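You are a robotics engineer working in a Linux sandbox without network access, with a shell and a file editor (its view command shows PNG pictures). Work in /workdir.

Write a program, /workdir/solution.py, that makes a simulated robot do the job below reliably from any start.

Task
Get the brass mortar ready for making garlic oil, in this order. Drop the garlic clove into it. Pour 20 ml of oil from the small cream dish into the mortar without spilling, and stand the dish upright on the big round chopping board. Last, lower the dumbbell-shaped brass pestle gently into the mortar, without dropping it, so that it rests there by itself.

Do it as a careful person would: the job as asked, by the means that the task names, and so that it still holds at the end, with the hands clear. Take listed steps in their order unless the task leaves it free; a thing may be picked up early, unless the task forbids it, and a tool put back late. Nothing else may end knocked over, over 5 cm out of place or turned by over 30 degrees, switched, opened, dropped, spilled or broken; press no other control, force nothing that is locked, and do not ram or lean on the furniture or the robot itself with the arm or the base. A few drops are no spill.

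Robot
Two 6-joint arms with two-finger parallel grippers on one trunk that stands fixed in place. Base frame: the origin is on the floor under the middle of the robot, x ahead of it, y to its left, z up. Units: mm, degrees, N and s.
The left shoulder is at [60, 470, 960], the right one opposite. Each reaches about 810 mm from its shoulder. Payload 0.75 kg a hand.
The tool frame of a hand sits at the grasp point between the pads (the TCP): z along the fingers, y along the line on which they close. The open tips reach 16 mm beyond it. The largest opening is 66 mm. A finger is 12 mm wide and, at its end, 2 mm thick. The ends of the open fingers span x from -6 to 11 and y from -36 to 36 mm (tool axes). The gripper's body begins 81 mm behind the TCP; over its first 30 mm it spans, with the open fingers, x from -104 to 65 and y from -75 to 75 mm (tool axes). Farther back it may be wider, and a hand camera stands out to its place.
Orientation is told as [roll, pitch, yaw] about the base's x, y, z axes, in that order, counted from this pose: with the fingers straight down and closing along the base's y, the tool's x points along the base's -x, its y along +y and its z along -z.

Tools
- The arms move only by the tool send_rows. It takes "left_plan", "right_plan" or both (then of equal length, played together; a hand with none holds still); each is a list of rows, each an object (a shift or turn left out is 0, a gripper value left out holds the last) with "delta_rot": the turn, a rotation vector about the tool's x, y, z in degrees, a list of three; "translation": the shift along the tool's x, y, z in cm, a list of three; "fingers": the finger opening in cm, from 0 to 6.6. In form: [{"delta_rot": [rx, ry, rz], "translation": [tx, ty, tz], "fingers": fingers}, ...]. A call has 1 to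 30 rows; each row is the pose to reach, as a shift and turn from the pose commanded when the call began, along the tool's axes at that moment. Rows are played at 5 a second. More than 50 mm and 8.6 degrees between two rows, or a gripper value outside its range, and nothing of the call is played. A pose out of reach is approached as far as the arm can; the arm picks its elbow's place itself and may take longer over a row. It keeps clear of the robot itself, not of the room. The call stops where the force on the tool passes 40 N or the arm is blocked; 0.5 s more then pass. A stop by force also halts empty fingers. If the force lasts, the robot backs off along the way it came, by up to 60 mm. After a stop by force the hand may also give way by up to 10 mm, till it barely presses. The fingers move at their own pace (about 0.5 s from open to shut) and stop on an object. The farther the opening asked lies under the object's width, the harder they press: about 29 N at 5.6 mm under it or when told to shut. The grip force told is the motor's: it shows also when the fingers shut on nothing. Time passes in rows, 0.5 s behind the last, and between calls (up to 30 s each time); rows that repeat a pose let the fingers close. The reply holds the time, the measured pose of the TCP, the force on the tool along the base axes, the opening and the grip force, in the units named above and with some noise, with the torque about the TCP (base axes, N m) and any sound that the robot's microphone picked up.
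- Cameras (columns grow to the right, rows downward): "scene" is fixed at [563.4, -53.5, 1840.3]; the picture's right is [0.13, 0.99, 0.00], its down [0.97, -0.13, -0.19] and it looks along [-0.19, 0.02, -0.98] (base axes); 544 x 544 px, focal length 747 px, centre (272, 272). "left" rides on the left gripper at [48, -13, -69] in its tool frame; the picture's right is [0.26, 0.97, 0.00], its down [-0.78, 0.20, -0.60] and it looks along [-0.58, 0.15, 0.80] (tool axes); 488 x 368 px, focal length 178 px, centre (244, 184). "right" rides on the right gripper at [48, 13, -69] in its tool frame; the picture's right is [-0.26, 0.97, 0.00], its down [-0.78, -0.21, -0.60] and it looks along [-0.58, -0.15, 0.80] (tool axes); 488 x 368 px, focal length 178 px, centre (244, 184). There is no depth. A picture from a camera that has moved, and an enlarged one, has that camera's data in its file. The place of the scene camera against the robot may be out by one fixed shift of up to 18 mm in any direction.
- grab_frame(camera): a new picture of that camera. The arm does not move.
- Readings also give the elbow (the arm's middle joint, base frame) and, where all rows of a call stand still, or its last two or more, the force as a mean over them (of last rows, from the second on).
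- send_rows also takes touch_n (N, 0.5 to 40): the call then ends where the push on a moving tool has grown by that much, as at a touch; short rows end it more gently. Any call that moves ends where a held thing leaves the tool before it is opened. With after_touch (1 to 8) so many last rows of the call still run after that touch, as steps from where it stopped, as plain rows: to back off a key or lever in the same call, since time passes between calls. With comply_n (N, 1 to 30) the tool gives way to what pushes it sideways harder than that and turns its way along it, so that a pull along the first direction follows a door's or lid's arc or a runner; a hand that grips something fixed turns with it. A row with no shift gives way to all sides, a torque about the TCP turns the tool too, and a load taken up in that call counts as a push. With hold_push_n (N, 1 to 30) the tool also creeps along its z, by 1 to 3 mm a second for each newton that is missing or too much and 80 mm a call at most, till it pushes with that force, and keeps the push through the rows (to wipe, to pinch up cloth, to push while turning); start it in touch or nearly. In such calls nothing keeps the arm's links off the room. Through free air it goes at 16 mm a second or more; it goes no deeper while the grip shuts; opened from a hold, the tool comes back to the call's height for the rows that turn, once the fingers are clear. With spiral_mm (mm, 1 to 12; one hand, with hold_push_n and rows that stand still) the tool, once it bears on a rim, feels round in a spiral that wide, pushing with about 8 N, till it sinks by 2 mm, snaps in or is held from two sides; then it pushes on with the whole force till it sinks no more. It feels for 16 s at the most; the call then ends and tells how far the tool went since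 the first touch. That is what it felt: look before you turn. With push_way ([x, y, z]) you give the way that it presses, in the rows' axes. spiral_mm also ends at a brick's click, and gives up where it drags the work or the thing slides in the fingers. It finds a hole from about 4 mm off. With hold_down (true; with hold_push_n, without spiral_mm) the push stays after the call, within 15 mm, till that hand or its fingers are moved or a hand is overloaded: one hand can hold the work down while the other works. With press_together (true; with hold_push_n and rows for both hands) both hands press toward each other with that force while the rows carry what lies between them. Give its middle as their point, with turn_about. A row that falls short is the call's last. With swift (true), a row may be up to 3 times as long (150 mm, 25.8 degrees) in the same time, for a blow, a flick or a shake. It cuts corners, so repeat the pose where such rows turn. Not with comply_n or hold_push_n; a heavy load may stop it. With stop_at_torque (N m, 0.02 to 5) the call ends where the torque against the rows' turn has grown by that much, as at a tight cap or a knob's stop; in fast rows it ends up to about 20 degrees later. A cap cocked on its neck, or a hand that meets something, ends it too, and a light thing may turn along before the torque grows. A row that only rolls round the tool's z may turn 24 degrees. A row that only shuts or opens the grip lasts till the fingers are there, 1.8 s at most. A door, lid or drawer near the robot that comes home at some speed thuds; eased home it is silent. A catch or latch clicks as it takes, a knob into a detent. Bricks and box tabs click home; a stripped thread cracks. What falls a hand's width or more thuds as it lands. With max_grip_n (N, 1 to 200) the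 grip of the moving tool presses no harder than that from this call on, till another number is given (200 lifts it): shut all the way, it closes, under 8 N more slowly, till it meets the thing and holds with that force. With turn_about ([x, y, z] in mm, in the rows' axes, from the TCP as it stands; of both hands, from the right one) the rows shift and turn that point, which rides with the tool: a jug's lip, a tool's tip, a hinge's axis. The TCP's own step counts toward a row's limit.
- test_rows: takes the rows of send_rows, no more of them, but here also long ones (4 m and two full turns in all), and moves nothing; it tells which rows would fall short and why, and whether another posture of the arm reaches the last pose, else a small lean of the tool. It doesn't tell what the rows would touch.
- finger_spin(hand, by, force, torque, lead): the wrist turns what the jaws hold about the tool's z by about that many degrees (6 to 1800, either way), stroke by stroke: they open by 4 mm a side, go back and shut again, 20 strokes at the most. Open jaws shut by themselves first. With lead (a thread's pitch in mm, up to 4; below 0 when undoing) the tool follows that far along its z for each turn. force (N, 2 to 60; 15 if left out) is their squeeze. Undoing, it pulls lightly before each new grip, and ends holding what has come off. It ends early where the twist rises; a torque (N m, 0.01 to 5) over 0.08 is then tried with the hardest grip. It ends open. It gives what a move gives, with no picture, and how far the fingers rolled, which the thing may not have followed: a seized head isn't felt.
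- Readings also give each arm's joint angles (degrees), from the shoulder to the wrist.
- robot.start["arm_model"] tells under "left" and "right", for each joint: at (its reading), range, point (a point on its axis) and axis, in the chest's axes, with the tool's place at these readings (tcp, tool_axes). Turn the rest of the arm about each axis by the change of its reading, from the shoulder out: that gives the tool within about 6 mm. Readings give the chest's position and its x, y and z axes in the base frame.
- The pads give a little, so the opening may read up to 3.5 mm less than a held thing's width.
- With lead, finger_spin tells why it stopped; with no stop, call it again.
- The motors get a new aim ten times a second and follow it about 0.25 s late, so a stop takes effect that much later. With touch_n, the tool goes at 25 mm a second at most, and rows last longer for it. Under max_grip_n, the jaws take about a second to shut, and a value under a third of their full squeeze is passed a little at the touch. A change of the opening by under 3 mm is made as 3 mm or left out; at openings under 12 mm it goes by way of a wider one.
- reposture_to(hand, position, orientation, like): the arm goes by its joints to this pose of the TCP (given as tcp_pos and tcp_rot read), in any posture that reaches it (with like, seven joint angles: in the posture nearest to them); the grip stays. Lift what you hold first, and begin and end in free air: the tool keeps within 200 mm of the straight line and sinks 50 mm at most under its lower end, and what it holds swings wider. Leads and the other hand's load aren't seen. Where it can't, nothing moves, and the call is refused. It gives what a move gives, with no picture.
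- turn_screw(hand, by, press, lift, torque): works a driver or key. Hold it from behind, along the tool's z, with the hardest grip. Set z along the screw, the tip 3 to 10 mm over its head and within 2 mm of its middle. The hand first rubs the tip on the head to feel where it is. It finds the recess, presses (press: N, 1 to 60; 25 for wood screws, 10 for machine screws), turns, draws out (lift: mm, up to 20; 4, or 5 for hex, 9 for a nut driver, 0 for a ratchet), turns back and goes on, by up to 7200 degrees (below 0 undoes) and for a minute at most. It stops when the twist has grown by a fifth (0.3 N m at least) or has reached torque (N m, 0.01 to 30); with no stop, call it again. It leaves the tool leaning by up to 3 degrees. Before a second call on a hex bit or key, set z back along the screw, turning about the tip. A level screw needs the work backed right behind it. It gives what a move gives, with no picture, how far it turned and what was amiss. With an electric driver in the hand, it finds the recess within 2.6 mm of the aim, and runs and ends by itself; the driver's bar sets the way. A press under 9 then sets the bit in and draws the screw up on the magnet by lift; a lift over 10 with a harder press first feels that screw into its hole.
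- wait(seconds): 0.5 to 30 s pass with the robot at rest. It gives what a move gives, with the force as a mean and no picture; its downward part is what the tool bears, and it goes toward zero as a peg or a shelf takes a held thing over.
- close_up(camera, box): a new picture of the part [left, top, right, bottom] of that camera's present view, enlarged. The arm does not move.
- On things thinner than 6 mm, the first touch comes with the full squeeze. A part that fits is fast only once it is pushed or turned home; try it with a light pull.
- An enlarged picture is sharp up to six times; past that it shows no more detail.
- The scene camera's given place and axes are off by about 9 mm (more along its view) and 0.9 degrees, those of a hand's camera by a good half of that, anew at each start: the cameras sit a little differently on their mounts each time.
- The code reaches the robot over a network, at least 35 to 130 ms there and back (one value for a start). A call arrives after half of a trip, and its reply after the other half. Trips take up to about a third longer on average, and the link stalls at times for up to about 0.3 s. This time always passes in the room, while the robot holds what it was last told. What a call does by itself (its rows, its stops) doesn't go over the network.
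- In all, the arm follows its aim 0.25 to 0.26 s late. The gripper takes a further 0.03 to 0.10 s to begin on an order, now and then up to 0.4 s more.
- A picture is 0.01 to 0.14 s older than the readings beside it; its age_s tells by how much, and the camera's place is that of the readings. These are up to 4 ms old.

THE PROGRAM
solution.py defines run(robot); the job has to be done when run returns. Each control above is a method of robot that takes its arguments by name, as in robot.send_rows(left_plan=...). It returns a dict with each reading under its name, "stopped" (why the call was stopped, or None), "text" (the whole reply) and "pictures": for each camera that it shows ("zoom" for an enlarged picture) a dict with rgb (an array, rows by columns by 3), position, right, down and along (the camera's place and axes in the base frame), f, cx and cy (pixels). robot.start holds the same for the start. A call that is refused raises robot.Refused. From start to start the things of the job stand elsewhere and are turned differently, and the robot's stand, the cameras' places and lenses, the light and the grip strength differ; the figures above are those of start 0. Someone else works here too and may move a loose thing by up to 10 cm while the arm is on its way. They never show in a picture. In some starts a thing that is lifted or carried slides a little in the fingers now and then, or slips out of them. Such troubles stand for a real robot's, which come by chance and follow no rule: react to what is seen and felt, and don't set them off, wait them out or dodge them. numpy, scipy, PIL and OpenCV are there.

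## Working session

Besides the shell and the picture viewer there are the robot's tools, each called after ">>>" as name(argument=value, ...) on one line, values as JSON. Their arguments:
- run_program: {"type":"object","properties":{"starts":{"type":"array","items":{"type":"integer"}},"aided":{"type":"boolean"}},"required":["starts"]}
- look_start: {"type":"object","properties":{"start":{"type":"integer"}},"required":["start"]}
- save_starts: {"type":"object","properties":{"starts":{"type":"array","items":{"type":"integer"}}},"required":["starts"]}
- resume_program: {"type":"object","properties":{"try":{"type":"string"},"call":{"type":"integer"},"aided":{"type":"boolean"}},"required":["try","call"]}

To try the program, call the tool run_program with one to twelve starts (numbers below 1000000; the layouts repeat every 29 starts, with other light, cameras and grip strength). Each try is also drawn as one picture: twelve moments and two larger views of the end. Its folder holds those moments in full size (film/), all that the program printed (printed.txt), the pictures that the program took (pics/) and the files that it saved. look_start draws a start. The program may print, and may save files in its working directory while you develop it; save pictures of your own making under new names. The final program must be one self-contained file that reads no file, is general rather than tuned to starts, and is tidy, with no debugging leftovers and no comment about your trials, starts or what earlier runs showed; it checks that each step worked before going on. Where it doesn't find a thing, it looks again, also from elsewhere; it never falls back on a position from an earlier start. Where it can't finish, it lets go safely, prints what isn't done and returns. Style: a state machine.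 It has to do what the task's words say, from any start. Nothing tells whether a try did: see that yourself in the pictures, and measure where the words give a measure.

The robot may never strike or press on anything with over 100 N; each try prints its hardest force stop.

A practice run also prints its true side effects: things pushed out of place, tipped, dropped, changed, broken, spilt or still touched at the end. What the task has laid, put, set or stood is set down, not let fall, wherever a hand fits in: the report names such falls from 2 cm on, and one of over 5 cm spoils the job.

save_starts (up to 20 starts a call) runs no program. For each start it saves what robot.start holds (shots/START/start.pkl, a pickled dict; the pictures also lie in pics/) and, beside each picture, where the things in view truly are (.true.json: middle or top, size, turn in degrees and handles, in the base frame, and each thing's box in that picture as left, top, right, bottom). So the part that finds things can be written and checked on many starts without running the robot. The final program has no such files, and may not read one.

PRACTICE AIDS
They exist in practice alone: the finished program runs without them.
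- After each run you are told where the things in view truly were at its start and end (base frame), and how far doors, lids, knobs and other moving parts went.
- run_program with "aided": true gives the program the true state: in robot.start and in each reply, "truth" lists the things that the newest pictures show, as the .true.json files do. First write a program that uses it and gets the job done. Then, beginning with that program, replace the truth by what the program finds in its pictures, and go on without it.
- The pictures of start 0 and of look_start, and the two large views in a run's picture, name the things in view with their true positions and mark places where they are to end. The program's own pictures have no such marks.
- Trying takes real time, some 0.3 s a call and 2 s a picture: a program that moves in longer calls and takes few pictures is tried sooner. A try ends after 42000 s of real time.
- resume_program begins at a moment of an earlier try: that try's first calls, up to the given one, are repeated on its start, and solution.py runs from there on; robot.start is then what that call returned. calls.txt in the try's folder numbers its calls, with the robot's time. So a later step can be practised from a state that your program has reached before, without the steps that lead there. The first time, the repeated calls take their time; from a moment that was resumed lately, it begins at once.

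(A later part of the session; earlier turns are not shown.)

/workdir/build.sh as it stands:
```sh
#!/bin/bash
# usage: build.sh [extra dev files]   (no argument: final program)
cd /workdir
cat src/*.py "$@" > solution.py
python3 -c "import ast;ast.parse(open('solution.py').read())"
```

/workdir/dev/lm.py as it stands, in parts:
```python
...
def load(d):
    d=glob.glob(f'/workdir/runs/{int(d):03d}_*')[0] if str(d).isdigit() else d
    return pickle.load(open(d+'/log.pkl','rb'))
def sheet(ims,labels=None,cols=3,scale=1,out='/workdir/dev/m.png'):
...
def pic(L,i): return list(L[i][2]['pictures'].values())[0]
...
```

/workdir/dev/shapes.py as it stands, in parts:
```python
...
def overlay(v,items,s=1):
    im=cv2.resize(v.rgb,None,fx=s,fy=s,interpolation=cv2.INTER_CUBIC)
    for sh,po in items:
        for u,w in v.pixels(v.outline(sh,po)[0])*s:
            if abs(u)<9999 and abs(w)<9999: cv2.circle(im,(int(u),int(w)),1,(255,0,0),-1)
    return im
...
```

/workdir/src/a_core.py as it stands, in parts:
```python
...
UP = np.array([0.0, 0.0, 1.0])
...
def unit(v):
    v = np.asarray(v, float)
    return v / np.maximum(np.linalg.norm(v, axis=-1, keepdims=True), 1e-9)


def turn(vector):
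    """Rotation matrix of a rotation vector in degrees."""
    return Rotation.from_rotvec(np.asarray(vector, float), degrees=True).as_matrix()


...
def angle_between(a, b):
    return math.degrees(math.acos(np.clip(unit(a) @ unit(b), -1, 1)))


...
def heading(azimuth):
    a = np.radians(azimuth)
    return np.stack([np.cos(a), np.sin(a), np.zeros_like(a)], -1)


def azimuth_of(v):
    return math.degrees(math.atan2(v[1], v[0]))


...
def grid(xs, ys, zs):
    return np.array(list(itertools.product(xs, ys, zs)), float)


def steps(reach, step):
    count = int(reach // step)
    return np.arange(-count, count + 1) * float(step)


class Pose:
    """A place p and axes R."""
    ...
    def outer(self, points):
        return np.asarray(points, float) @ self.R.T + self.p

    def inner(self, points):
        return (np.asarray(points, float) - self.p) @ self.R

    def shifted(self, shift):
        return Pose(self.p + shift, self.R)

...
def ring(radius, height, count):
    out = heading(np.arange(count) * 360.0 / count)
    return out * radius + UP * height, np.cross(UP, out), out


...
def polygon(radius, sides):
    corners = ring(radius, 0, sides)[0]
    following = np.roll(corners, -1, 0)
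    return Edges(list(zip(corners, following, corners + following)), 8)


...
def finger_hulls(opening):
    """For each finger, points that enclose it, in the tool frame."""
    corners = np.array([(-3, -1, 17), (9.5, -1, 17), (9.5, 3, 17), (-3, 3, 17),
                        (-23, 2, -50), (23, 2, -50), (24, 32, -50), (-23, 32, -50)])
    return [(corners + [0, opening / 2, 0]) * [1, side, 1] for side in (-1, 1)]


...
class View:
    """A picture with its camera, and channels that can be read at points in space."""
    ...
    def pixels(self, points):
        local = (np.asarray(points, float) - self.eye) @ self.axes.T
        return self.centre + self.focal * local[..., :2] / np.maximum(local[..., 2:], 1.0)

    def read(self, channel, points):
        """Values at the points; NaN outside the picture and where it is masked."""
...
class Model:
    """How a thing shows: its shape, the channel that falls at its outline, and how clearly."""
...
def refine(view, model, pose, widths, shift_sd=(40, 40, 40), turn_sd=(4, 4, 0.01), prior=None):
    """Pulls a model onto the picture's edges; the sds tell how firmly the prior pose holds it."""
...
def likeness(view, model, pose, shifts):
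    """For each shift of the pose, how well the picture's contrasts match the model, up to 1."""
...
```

View /workdir/dev/m.png

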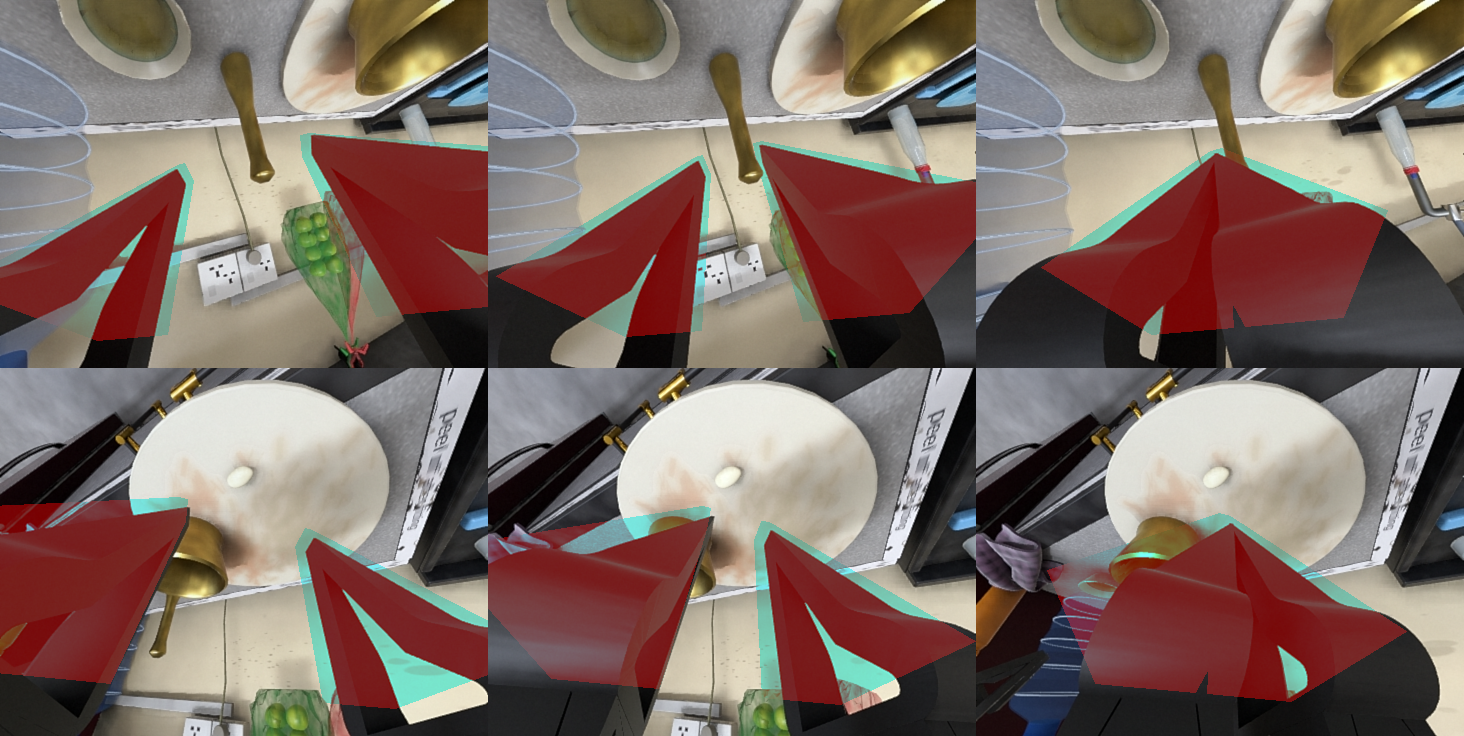

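```bash
cd /workdir; python3 - <<'E'
s=open('src/a_core.py').read()
s=s.replace("(-23, 2, -50), (23, 2, -50), (24, 32, -50), (-23, 32, -50)])","(-27, 2, -64), (23, 2, -55), (23, 31, -50), (-27, 90, -64)])")
open('src/a_core.py','w').write(s)
E
./build.sh dev/e1.py dev/trace.py
```

```text
(no output)
```

>>> run_program(starts=[0], aided=true)

```text
start 0: the program ran to its end; ended at 54 s after 58 calls; force stops 0; side effects: oil dish is still touched; picture: runs/006_start0/film.png
truly, at the start (base frame, mm): garlic clove middle [433.0, 65.0, 874.0], turned -88.0 degrees; brass mortar middle [495.0, -55.0, 905.0], turned -90.0 degrees; oil dish middle [423.0, -219.0, 867.0], turned -95.0 degrees; chopping board middle [535.0, 35.0, 858.0], turned -90.0 degrees; pestle middle [605.0, -200.0, 934.0], turned -90.0 degrees; dish rag middle [429.0, -396.0, 868.0], its own corners [[469.0, -329.0, 854.0], [434.0, -416.0, 853.0], [364.0, -448.0, 826.0], [360.0, -304.0, 844.0]], 32% lying open; chilli squeeze bottle middle [455.0, -498.0, 955.0], turned -90.0 degrees; bag clip middle [611.0, -200.0, 1473.0], turned -90.0 degrees
truly, at the end (base frame, mm): garlic clove middle [433.0, 65.0, 874.0], turned -88.0 degrees; brass mortar middle [495.0, -55.0, 905.0], turned -90.0 degrees; oil dish middle [486.0, -90.0, 962.0], turned -108.0 degrees; chopping board middle [535.0, 35.0, 858.0], turned -90.0 degrees; pestle middle [605.0, -200.0, 934.0], turned -90.0 degrees; dish rag middle [429.0, -396.0, 868.0], its own corners [[469.0, -329.0, 854.0], [434.0, -416.0, 853.0], [364.0, -448.0, 826.0], [360.0, -304.0, 844.0]], 32% lying open; cabinet drawer middle [499.0, 83.0, 688.0], slid to 0.0 (shut 0.0, open 260.0); carrier bag middle [796.0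, -20.0, 1236.0], turned -90.0 degrees; chilli squeeze bottle middle [455.0, -498.0, 955.0], turned -90.0 degrees; sink scraper middle [578.0, 346.0, 859.0], turned -88.0 degrees; water jug middle [645.0, -472.0, 1015.0], turned -90.0 degrees; carrier bag middle [806.0, 53.0, 1229.0], turned -77.0 degrees
truly, parts that move: cabinet drawer slides from 0 (shut) to 260 (open) mm: 0 at the start, 0 to 0 on the way, 0 at the end; tall cabinet door turns from 0 (shut) to 88 (open) degrees: 0 at the start, 0 to 0 on the way, 0 at the end
```

```bash
cd /workdir; cut -c1-230 runs/006_start0/notes.txt; cd dev; python3 lm.py 6
```

```text
 ? #0 DISH reach 250 merit 0.99 [404.33, -201.51, 889.41] moved [-115.67, -1.51, 6.41] tilt 0.65 cpu 0.16
 ? #0 MORTAR reach 200 merit 0.91 [476.24, -38.29, 868.82] moved [-43.76, 11.71, 2.82] tilt 1.41 cpu 0.11
ease -5.09
   #1 r n19 d [-6.2, -40.4, 159.2] -> [310.7, -221.1, 990.8] [33.5, 0.0, -80.1] F [4.5, 5.5, 4.8] op 66.0 0.1 q [58, -13, 124, -33, 50, 156]  t 4.7
 cal right [-2.09, -2.7, 4.89] 0.65
 ? #3 DISH reach 130 merit 0.97 [414.85, -231.05, 872.2] moved [10.51, -29.54, -10.5] tilt 1.82 cpu 0.08
az 4.58 dish [418.54, -230.69, 875.51] level [0.17, -1.81, 0.0]
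   #4 r n9 d [-24.3, -14.6, 81.7] -> [346.8, -237.5, 919.5] [32.6, 0.5, -85.3] F [-0.2, 2.7, 6.4] op 66.0 0.1 q [51, -3, 129, -40, 37, 165]  t 7.2
   #5 r n1 d [-2.0, -2.3, 4.2] -> [347.7, -239.6, 914.6] [31.9, 0.2, -85.5] F [0.2, 0.2, 5.2] op 66.0 0.1 q [50, -3, 129, -39, 37, 164]  t 8.0
 ? #6 DISH reach 25 merit 0.93 [423.46, -232.77, 878.38] moved [4.93, -2.07, 2.86] tilt 0.22 cpu 0.02
az 3.35 dish [423.6, -232.78, 878.67] level [0.15, -2.03, 0.0]
   #7 r n3 d [-1.1, 6.2, 24.6] -> [362.0, -242.2, 892.3] [31.0, -0.7, -86.4] F [-8.1, -7.7, 2.0] op 26.1 0.0 q [48, 2, 128, -41, 34, 166]  t 9.2
   #8 r n1 d [2.7, 6.0, -1.9] -> [366.5, -238.7, 896.7] [31.2, 0.2, -86.9] F [-8.5, -7.6, 0.7] op 26.1 0.1 q [48, 2, 127, -40, 34, 166]  t 9.9
 ? #9 DISH reach 12 merit 0.93 [423.8, -233.07, 879.91] moved [0.19, -0.29, 1.24] tilt 0.16 cpu 0.01
az 2.98 dish [423.77, -233.04, 879.82] level [0.28, -1.93, -0.0]
   #10 r n2 d [-0.4, 1.3, 18.5] -> [377.1, -238.9, 882.5] [31.7, -0.2, -87.1] F [-8.0, -8.0, 2.9] op 26.1 0.1 q [47, 5, 127, -44, 32, 169]  t 10.9
 ? #12 DISH reach 9 merit 0.85 [424.64, -233.28, 880.35] moved [0.87, -0.24, 0.53] tilt 0.26 cpu 0.01
rel [3.22, 38.58, 28.24] want [3.0, 38.06, 27.29]
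   #13 r n2 d [0.0, 0.0, 0.0] -> [378.8, -237.8, 883.4] [31.9, -0.2, -87.1] F [-7.8, -8.3, 2.3] op 2.1 28.8 q [47, 6, 126, -44, 32, 169]  t 12.2
   #14 r n2 d [0.0, 0.0, 0.0] -> [379.0, -237.6, 883.5] [32.0, -0.2, -87.1] F [-7.7, -8.8, 3.0] op 2.1 29.0 q [47, 6, 126, -44, 32, 169]  t 13.2
 ? #15 DISH reach 12 merit 0.76 [419.88, -239.72, 885.95] moved [-3.89, -6.69, 6.13] tilt 8.09 cpu 0.01
held [-4.18, 35.15, 20.7] [-0.11, 0.48, -0.87]
   #16 r n13 d [-0.4, 63.6, -101.8] -> [379.4, -238.5, 989.4] [30.6, -1.3, -87.2] F [0.3, 1.4, -10.3] op 2.1 29.0 q [47, -5, 115, -28, 51, 148]  t 16.4
 ? #17 DISH reach 9 merit 0.74 [420.81, -240.68, 990.37] moved [0.49, 0.01, -0.56] tilt 6.75 cpu 0.02
held [-4.18, 35.26, 21.44] [-0.12, 0.48, -0.87]
   #18 l n16 d [-95.4, -4.7, 51.1] -> [369.2, 90.7, 1087.7] [0.0, -48.6, -50.7] F [9.6, -14.3, 4.8] op 66.0 0.2 q [51, -3, 102, 0, 33, 0]  t 20.2
 ? #19 MORTAR reach 60 merit 0.0 cpu 0.03
ease 6.94
   #20 r n17 d [138.3, 59.4, 28.2] -> [437.8, -97.4, 1006.9] [28.0, -6.0, -86.9] F [-11.9, -16.1, -6.2] op 2.1 29.1 q [54, 25, 70, -26, 72, 144]  t 24.2
   #21 r n2 d [1.9, -6.6, 12.9] -> [438.2, -95.1, 997.5] [27.3, -6.6, -86.5] F [0.7, 2.3, 4.2] op 2.1 28.8 q [54, 26, 70, -26, 72, 144]  t 25.1
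   #22 r n1 d [-1.3, -2.8, 4.7] -> [437.4, -95.5, 992.3] [26.8, -7.0, -86.4] F [1.4, 2.8, 4.9] op 2.1 28.9 q [54, 26, 70, -26, 72, 144]  t 25.9
 ? #24 DISH reach 9 merit 0.59 [479.15, -97.64, 990.48] moved [0.34, -0.19, -0.5] tilt 0.36 cpu 0.02
held [-4.33, 35.29, 22.05] [-0.12, 0.47, -0.87]
TILT 0.36 truth {'name': 'oil dish', 'centre': [483.0, -89.0, 979.0], 'size': [94.0, 94.0, 34.0], 'yaw': -107.0, 'tilt': 3, 'foot_top_z': [960.0, 998.0]}
   #27 r n12 d [-0.8, 4.4, -8.1] -> [437.2, -97.5, 996.1] [25.9, -19.0, -87.2] F [-12.5, -20.4, -6.7] op 2.1 29.2 q [56, 33, 59, -32, 86, 140]  t 29.0
 ? #28 DISH reach 9 merit 0.57 [476.35, -101.0, 995.35] moved [-2.52, -0.0, 0.64] tilt 10.92 cpu 0.02
held [-4.45, 33.36, 20.32] [-0.14, 0.46, -0.88]
TILT 10.92 truth {'name': 'oil dish', 'centre': [483.0, -96.0, 985.0], 'size': [94.0, 94.0, 34.0], 'yaw': -110.0, 'tilt': 13, 'foot_top_z': [954.0, 1016.0]}
ning: 2.1
right_gripper_force: 29.2
right_joint angles: [56.0, 33.3, 0.0, 59.0, -31.7, 86.5, 140.4]
right_elbow: [179.8, -291.9, 1178.0]
right joints allow a turn about the tool's z of: [30.0, -310.0]
chest position: [-0.1, -0.0, 960.1]
chest axes: [[1.0, 0.0, 0.0], [0.0, 1.0, 0.0], [0.0, 0.0, 1.0]]
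   #31 r n7 d [1.5, 7.3, -7.5] -> [440.7, -92.7, 1005.3] [26.5, -26.0, -88.3] F [-13.5, -23.7, -7.0] op 2.1 28.9 q [57, 40, 48, -36, 96, 137]  t 31.1
 ? #32 DISH reach 9 merit 0.44 [478.74, -96.65, 1005.9] moved [-1.04, 0.34, 0.31] tilt 17.52 cpu 0.02
held [-4.27, 32.66, 19.44] [-0.14, 0.47, -0.87]
TILT 17.52 truth {'name': 'oil dish', 'centre': [485.0, -95.0, 997.0], 'size': [94.0, 94.0, 34.0], 'yaw': -112.0, 'tilt': 20, 'foot_top_z': [959.0, 1035.0]}
ning: 2.1
right_gripper_force: 28.9
right_joint angles: [57.4, 39.8, 0.0, 47.7, -36.3, 96.2, 136.6]
right_elbow: [188.0, -270.0, 1152.8]
right joints allow a turn about the tool's z of: [30.0, -310.0]
chest position: [-0.1, -0.0, 960.1]
chest axes: [[1.0, 0.0, 0.0], [0.0, 1.0, 0.0], [0.0, 0.0, 1.0]]
   #35 r n5 d [-1.2, 1.2, -1.5] -> [441.7, -92.0, 1006.7] [26.0, -30.3, -86.2] F [-14.1, -24.3, -8.4] op 2.1 28.9 q [58, 42, 44, -39, 99, 132]  t 32.8
 ? #37 DISH reach 9 merit 0.14 [477.52, -93.87, 1009.38] moved [-2.32, 0.89, 1.98] tilt 21.0 cpu 0.02
TILT 21.88 truth {'name': 'oil dish', 'centre': [486.0, -94.0, 1000.0], 'size': [94.0, 94.0, 34.0], 'yaw': -112.0, 'tilt': 25, 'foot_top_z': [959.0, 1042.0]}
, -19.46, -5.74]
right_wrist_torque: [0.33, 0.0, 0.19]
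right_opening: 1.8
right_gripper_force: 29.2
right_joint angles: [58.1, 42.4, 0.0, 43.7, -39.1, 99.5, 132.4]
right_elbow: [189.8, -261.1, 1142.1]
chest position: [-0.1, -0.0, 960.1]
chest axes: [[1.0, 0.0, 0.0], [0.0, 1.0, 0.0], [0.0, 0.0, 1.0]]
   #40 r n3 d [-1.4, 0.5, -2.4] -> [441.1, -91.9, 1009.6] [26.4, -33.7, -86.6] F [-14.2, -26.0, -7.6] op 1.8 28.5 q [59, 45, 40, -42, 103, 130]  t 36.7
 ? #42 DISH reach 9 merit 0.12 [475.74, -92.97, 1011.87] moved [-3.48, 1.83, 1.03] tilt 24.74 cpu 0.02
TILT 25.27 truth {'name': 'oil dish', 'centre': [485.0, -95.0, 1004.0], 'size': [94.0, 94.0, 34.0], 'yaw': -113.0, 'tilt': 28, 'foot_top_z': [960.0, 1049.0]}
-19.78, -5.74]
right_wrist_torque: [0.21, 0.02, 0.17]
right_opening: 1.8
right_gripper_force: 28.8
right_joint angles: [58.7, 44.7, 0.0, 40.0, -41.7, 102.9, 130.2]
right_elbow: [191.0, -253.1, 1130.9]
chest position: [-0.1, -0.0, 960.1]
chest axes: [[1.0, 0.0, 0.0], [0.0, 1.0, 0.0], [0.0, 0.0, 1.0]]
   #45 r n3 d [-0.2, 0.8, -1.7] -> [440.5, -91.3, 1012.2] [26.0, -36.5, -86.3] F [-15.0, -26.8, -6.4] op 1.8 29.2 q [59, 47, 36, -44, 106, 127]  t 40.5
 ? #47 DISH reach 9 merit 0.13 [478.68, -92.78, 1012.22] moved [0.06, 1.38, -1.26] tilt 28.2 cpu 0.02
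TILT 28.07 truth {'name': 'oil dish', 'centre': [484.0, -95.0, 1008.0], 'size': [94.0, 94.0, 34.0], 'yaw': -114.0, 'tilt': 31, 'foot_top_z': [961.0, 1055.0]}
2, -25.0, -7.15]
right_wrist_torque: [0.3, 0.0, 0.21]
right_opening: 1.8
right_gripper_force: 29.2
right_joint angles: [59.2, 47.4, 0.0, 35.4, -43.8, 106.3, 127.4]
right_elbow: [193.8, -245.9, 1119.1]
chest position: [-0.1, -0.0, 960.1]
chest axes: [[1.0, 0.0, 0.0], [0.0, 1.0, 0.0], [0.0, 0.0, 1.0]]
   #50 r n3 d [0.5, 1.2, -1.2] -> [441.3, -89.2, 1012.6] [25.8, -39.1, -86.1] F [-15.6, -26.4, -7.0] op 1.8 28.7 q [60, 51, 30, -46, 109, 124]  t 44.4
 ? #52 DISH reach 9 merit 0.24 [477.2, -89.4, 1013.66] moved [-2.22, 2.6, -0.36] tilt 31.15 cpu 0.02
TILT 30.68 truth {'name': 'oil dish', 'centre': [484.0, -94.0, 1009.0], 'size': [94.0, 94.0, 34.0], 'yaw': -114.0, 'tilt': 34, 'foot_top_z': [960.0, 1058.0]}
24.96, -6.65]
right_wrist_torque: [0.25, -0.04, 0.24]
right_opening: 1.8
right_gripper_force: 28.8
right_joint angles: [59.6, 50.7, 0.0, 29.9, -46.1, 109.4, 124.2]
right_elbow: [197.1, -237.1, 1103.9]
chest position: [-0.1, -0.0, 960.1]
chest axes: [[1.0, 0.0, 0.0], [0.0, 1.0, 0.0], [0.0, 0.0, 1.0]]
   #55 r n29 d [7.4, -9.3, 18.1] -> [441.1, -94.6, 975.9] [25.3, -10.6, -86.6] F [14.1, 20.2, 2.6] op 1.8 28.6 q [54, 30, 67, -27, 75, 143]  t 53.4
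 ? #56 DISH reach 9 merit 0.51 [483.61, -96.97, 971.85] moved [4.38, 0.23, -2.55] tilt 4.35 cpu 0.02
held [-3.81, 35.41, 23.68] [-0.11, 0.46, -0.88]
TILT 4.35 truth {'name': 'oil dish', 'centre': [486.0, -90.0, 962.0], 'size': [94.0, 94.0, 34.0], 'yaw': -108.0, 'tilt': 5, 'foot_top_z': [940.0, 984.0]}
ning: 1.8
right_gripper_force: 28.6
right_joint angles: [53.9, 29.9, 0.0, 67.2, -26.7, 75.3, 143.2]
right_elbow: [178.1, -307.0, 1190.1]
right joints allow a turn about the tool's z of: [30.0, -310.0]
chest position: [-0.1, -0.0, 960.1]
chest axes: [[1.0, 0.0, 0.0], [0.0, 1.0, 0.0], [0.0, 0.0, 1.0]]
[(0, 'start', ''), (2, 'close', 'right'), (3, 'grab_', 'right'), (6, 'close', 'right'), (9, 'close', 'right'), (11, 'grab_', 'right'), (12, 'close', 'right'), (15, 'close', 'right'), (17, 'close', 'right'), (19, 'grab_', 'right'), (23, 'grab_', 'right'), (24, 'close', 'right'), (25, 'close', 'left'), (26, 'close', 'scene'), (28, 'close', 'right'), (29, 'close', 'left'), (30, 'close', 'scene'), (32, 'close', 'right'), (33, 'close', 'left'), (34, 'close', 'scene'), (37, 'close', 'right'), (38, 'close', 'left'), (39, 'close', 'scene'), (42, 'close', 'right'), (43, 'close', 'left'), (44, 'close', 'scene'), (47, 'close', 'right'), (48, 'close', 'left'), (49, 'close', 'scene'), (52, 'close', 'right'), (53, 'close', 'left'), (54, 'close', 'scene'), (56, 'close', 'right'), (57, 'close', 'left'), (58, 'close', 'scene')]
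```

```bash
cd /workdir/dev; cat > ov.py <<'E'
# usage: ov.py RUN cols scale idx...   pictures of a run with the fitted outlines
import sys,pickle,glob,cv2,numpy as np
from lm import load,pic,sheet
def rundir(d): return glob.glob(f'/workdir/runs/{d}')[0] if '_' in d else glob.glob(f'/workdir/runs/{int(d):03d}_*')[0]
def drawn(L,M,i):
    im=np.array(pic(L,i)['rgb'] if i else L[0][2]['pictures']['scene']['rgb'])
    for m in M:
        if m['i']==i and m['pts'] is not None:
            for u,w in m['pts']:
                if abs(u)<9999 and abs(w)<9999: cv2.circle(im,(int(u),int(w)),1,(255,0,0),-1)
    return im
if __name__=='__main__':
    d=rundir(sys.argv[1]); L=load(d); M=pickle.load(open(d+'/matches.pkl','rb'))
    idx=[int(a) for a in sys.argv[4:]] or [i for i,l in enumerate(L) if l[2].get('pictures')]
    sheet([drawn(L,M,i) for i in idx],idx,int(sys.argv[2]),float(sys.argv[3]))
E
python3 ov.py 6 4 0.85 3 9 12 15 17 19 23 24 28 32 37 42 47 52 56 53 26 39 54 58
```

```text
(no output)
```

View /workdir/dev/m.png

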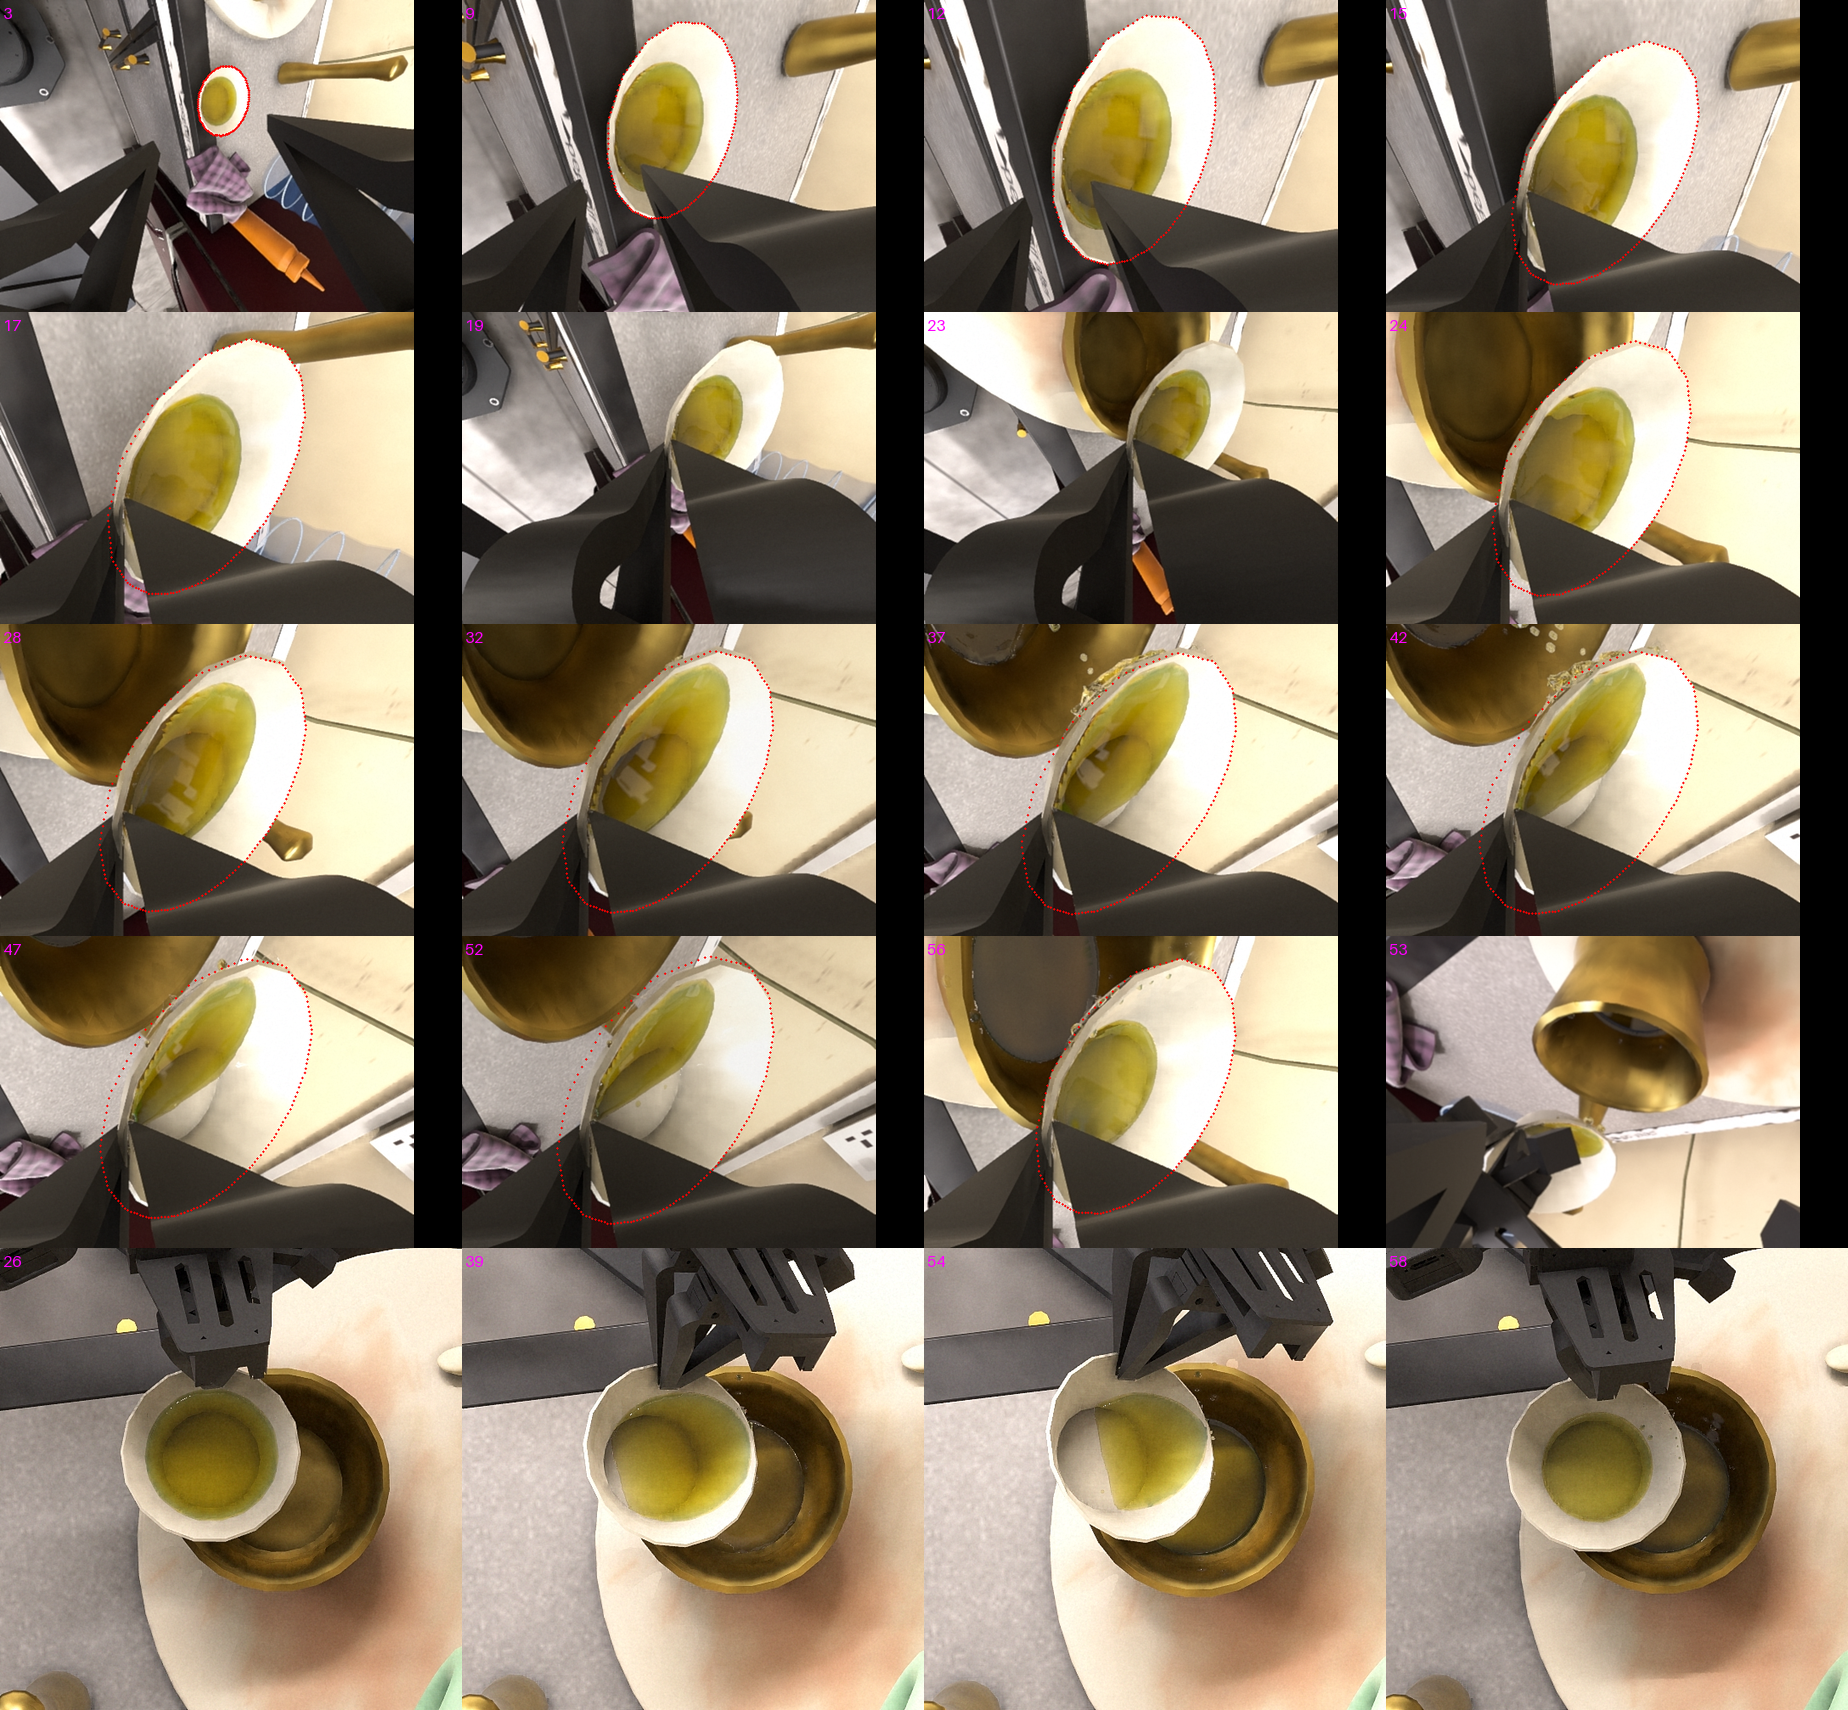

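```bash
cd /workdir/dev; python3 lm.py 6 3 1.3 24 37 56 34 44 54; python3 - <<'E'
import pickle,numpy as np,json
for i in range(29):
    s=pickle.load(open(f'/workdir/shots/{i}/start.pkl','rb')); p=s['pictures']['scene']
    T={o['name']:o for o in json.load(open(f'/workdir/shots/{i}/pics/000_scene.true.json'))['things']}
    m=np.array(T['brass mortar']['centre'])
    print(i,(np.array(p['position'])-m).round().astype(int),round(p['f']),T['oil dish']['yaw'],end=' | ')
E
```

```text
0 [ 68   2 935] 747 -95.0 | 1 [-307  -43  930] 747 73.0 | 2 [-265  203  997] 724 -161.0 | 3 [  6 219 930] 706 174.0 | 4 [-33 216 921] 747 -10.0 | 5 [  36 -121  957] 639 177.0 | 6 [  2 265 904] 724 103.0 | 7 [-298  -61  898] 747 -179.0 | 8 [   9  255 1015] 729 -105.0 | 9 [-96 262 908] 738 -92.0 | 10 [-118  238  912] 718 5.0 | 11 [-288  -80  939] 732 -19.0 | 12 [-219   48  952] 689 -171.0 | 13 [-210  533 1300] 747 83.0 | 14 [ 22 217 914] 681 -176.0 | 15 [-95 182 922] 747 85.0 | 16 [-79 174 925] 747 72.0 | 17 [ 17 309 885] 718 -11.0 | 18 [-33 251 912] 747 -170.0 | 19 [-227   52  922] 747 -89.0 | 20 [-280  388 1203] 747 -118.0 | 21 [-124  135  930] 718 95.0 | 22 [ 61 307 996] 458 -168.0 | 23 [ -5 213 917] 747 7.0 | 24 [-121  296 1026] 747 104.0 | 25 [-114  306 1027] 747 72.0 | 26 [-249  426 1196] 747 30.0 | 27 [-13 -21 942] 736 97.0 | 28 [-256   -9  940] 747 -170.0 | 
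```

View /workdir/dev/m.png

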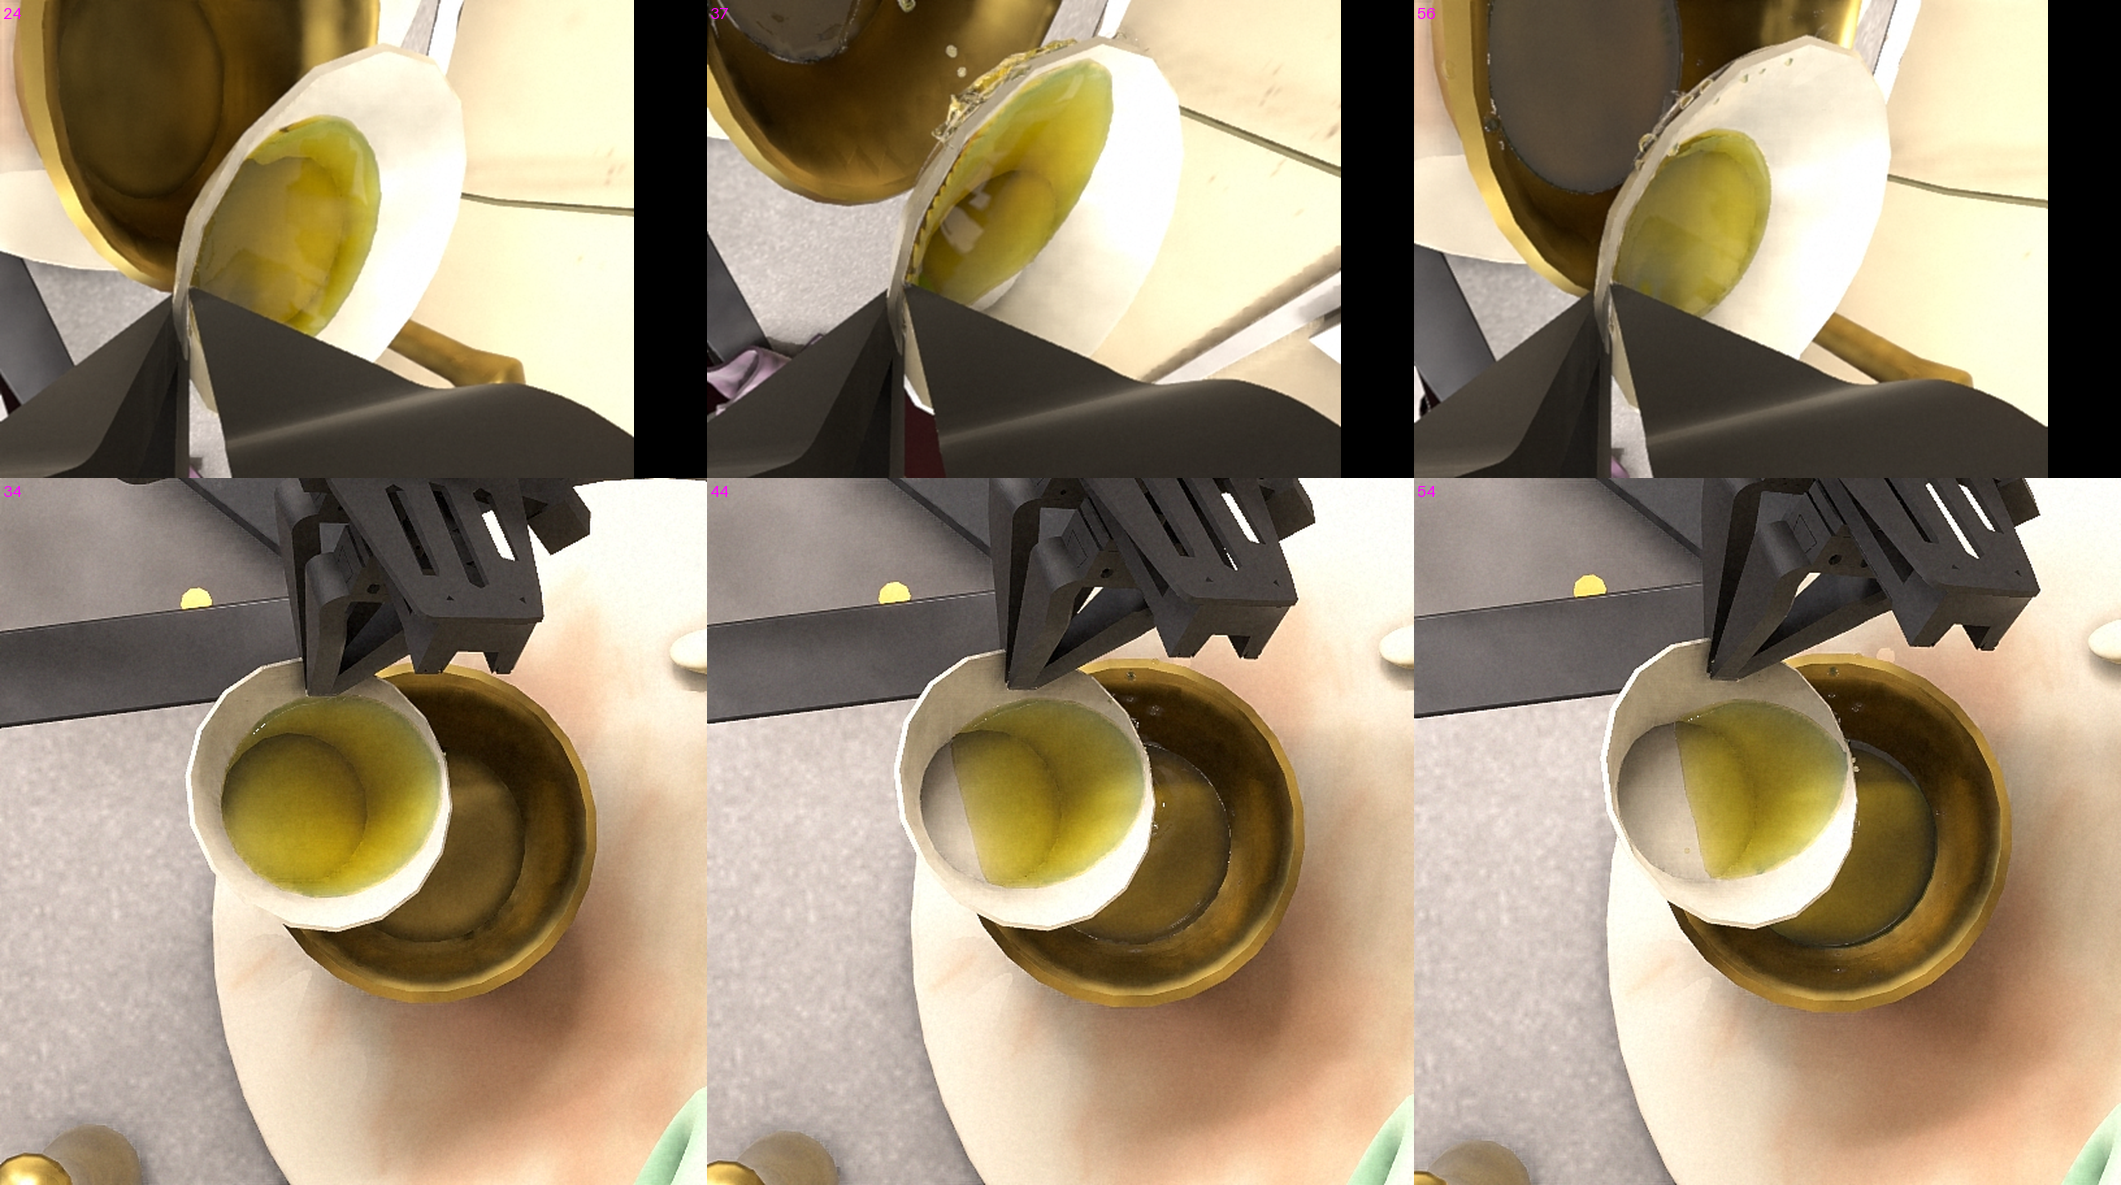

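```bash
cd /workdir/dev; cat > oil0.py <<'E'
import sys; sys.path[:0]=['/workdir/dev','/workdir/src']
from shapes import *
import pickle
L=load(6)
def chans(v):
    sm=cv2.GaussianBlur(v.rgb.astype(np.float32),(0,0),.7); r,g,b=cv2.split(sm)
    v.channels['blue']=np.log(b+40); v.channels['oil']=np.log((g+10)/(b+10))
RIM=Model(polygon(47.3,18),'blue',.03,.4,2,.3,either_way=True)
ims=[]; plot=np.full((700,1000,3),255,np.uint8)
for k in range(0,50,5): cv2.line(plot,(k*20,0),(k*20,700),(220,220,220))
for k in range(0,35,5): cv2.line(plot,(0,(k+2)*20),(1000,(k+2)*20),(220,220,220))
cols=[(0,0,0),(255,0,0),(0,160,0),(0,0,255),(200,0,200),(0,180,180),(255,140,0),(90,90,90)]
for c,i in zip(cols,(26,30,34,39,44,49,54,58)):
    v=View(pic(L,i)); chans(v); T=[t for t in L[i][2]['truth'] if t['name']=='oil dish'][0]
    best=None
    for az in(90,105):
      for spin in(0,7,14):
        R=turn(np.cross(UP,heading(az))*T['tilt'])@turn(UP*spin)
        g=Pose(np.array(T['centre'])+[-19,17,4]+R[:,2]*16,R)
        sh=grid(steps(12,1),steps(12,1),[0]); g=g.shifted(sh[np.argmax(likeness(v,RIM,g,sh))])
        f=refine(v,RIM,g,(3,2,1.5,1,1,.7,.7),(40,40,40),(20,20,90))
        if best is None or f.agreement>best.agreement: best=f
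    d=best.pose; tilt=angle_between(d.axis,UP)
    lip=d.outer(ring(45,1.3,360)[0]); lipz=lip[:,2].min(); low=lip[np.argmin(lip[:,2])]
    print(i,T['tilt'],round(tilt,1),round(azimuth_of(d.axis)),round(best.agreement,2),d.p.round(1))
    im=overlay(v,[(RIM.shape,d)])
    if i in(39,44,49,54):
        c0=low-unit(d.axis*[1,1,0])*28; c0[2]=lipz-0.0
        out=heading(np.arange(0,360,3.)); rr=np.arange(8,48,.1)
        val=v.read('oil',c0+out[:,None]*rr[:,None]); j=np.argmax(np.nan_to_num(val,nan=0)<.45,1)
        P=c0+out*rr[j][:,None]; Q=d.inner(P)
        for u,w in v.pixels(P): cv2.circle(im,(int(u),int(w)),1,(0,0,255),-1)
        for q in Q: cv2.circle(plot,(int(math.hypot(q[0],q[1])*20),int((2-q[2])*20)),2,c,-1)
    ims.append(im)
cv2.line(plot,(int(44.1*20),40),(int(26*20),int(29.2*20)),(0,0,0))
sheet(ims[2:7]+[cv2.resize(plot,(777,544))],cols=3)
E
python3 oil0.py
```

```text
26 3 1.6 141 0.9 [464.7 -72.  997.9]
30 13 13.5 97 0.9 [ 464.9  -75.7 1004.4]
34 20 20.5 96 0.83 [ 467.2  -72.6 1016.1]
39 25 25.0 97 0.89 [ 468.3  -70.6 1019.1]
44 28 28.2 97 0.87 [ 466.9  -70.5 1022.6]
49 31 31.0 96 0.88 [ 465.9  -69.9 1026.2]
54 34 35.2 93 0.76 [ 465.7  -67.5 1023.3]
58 5 5.2 90 0.88 [468.3 -71.7 980.8]
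```

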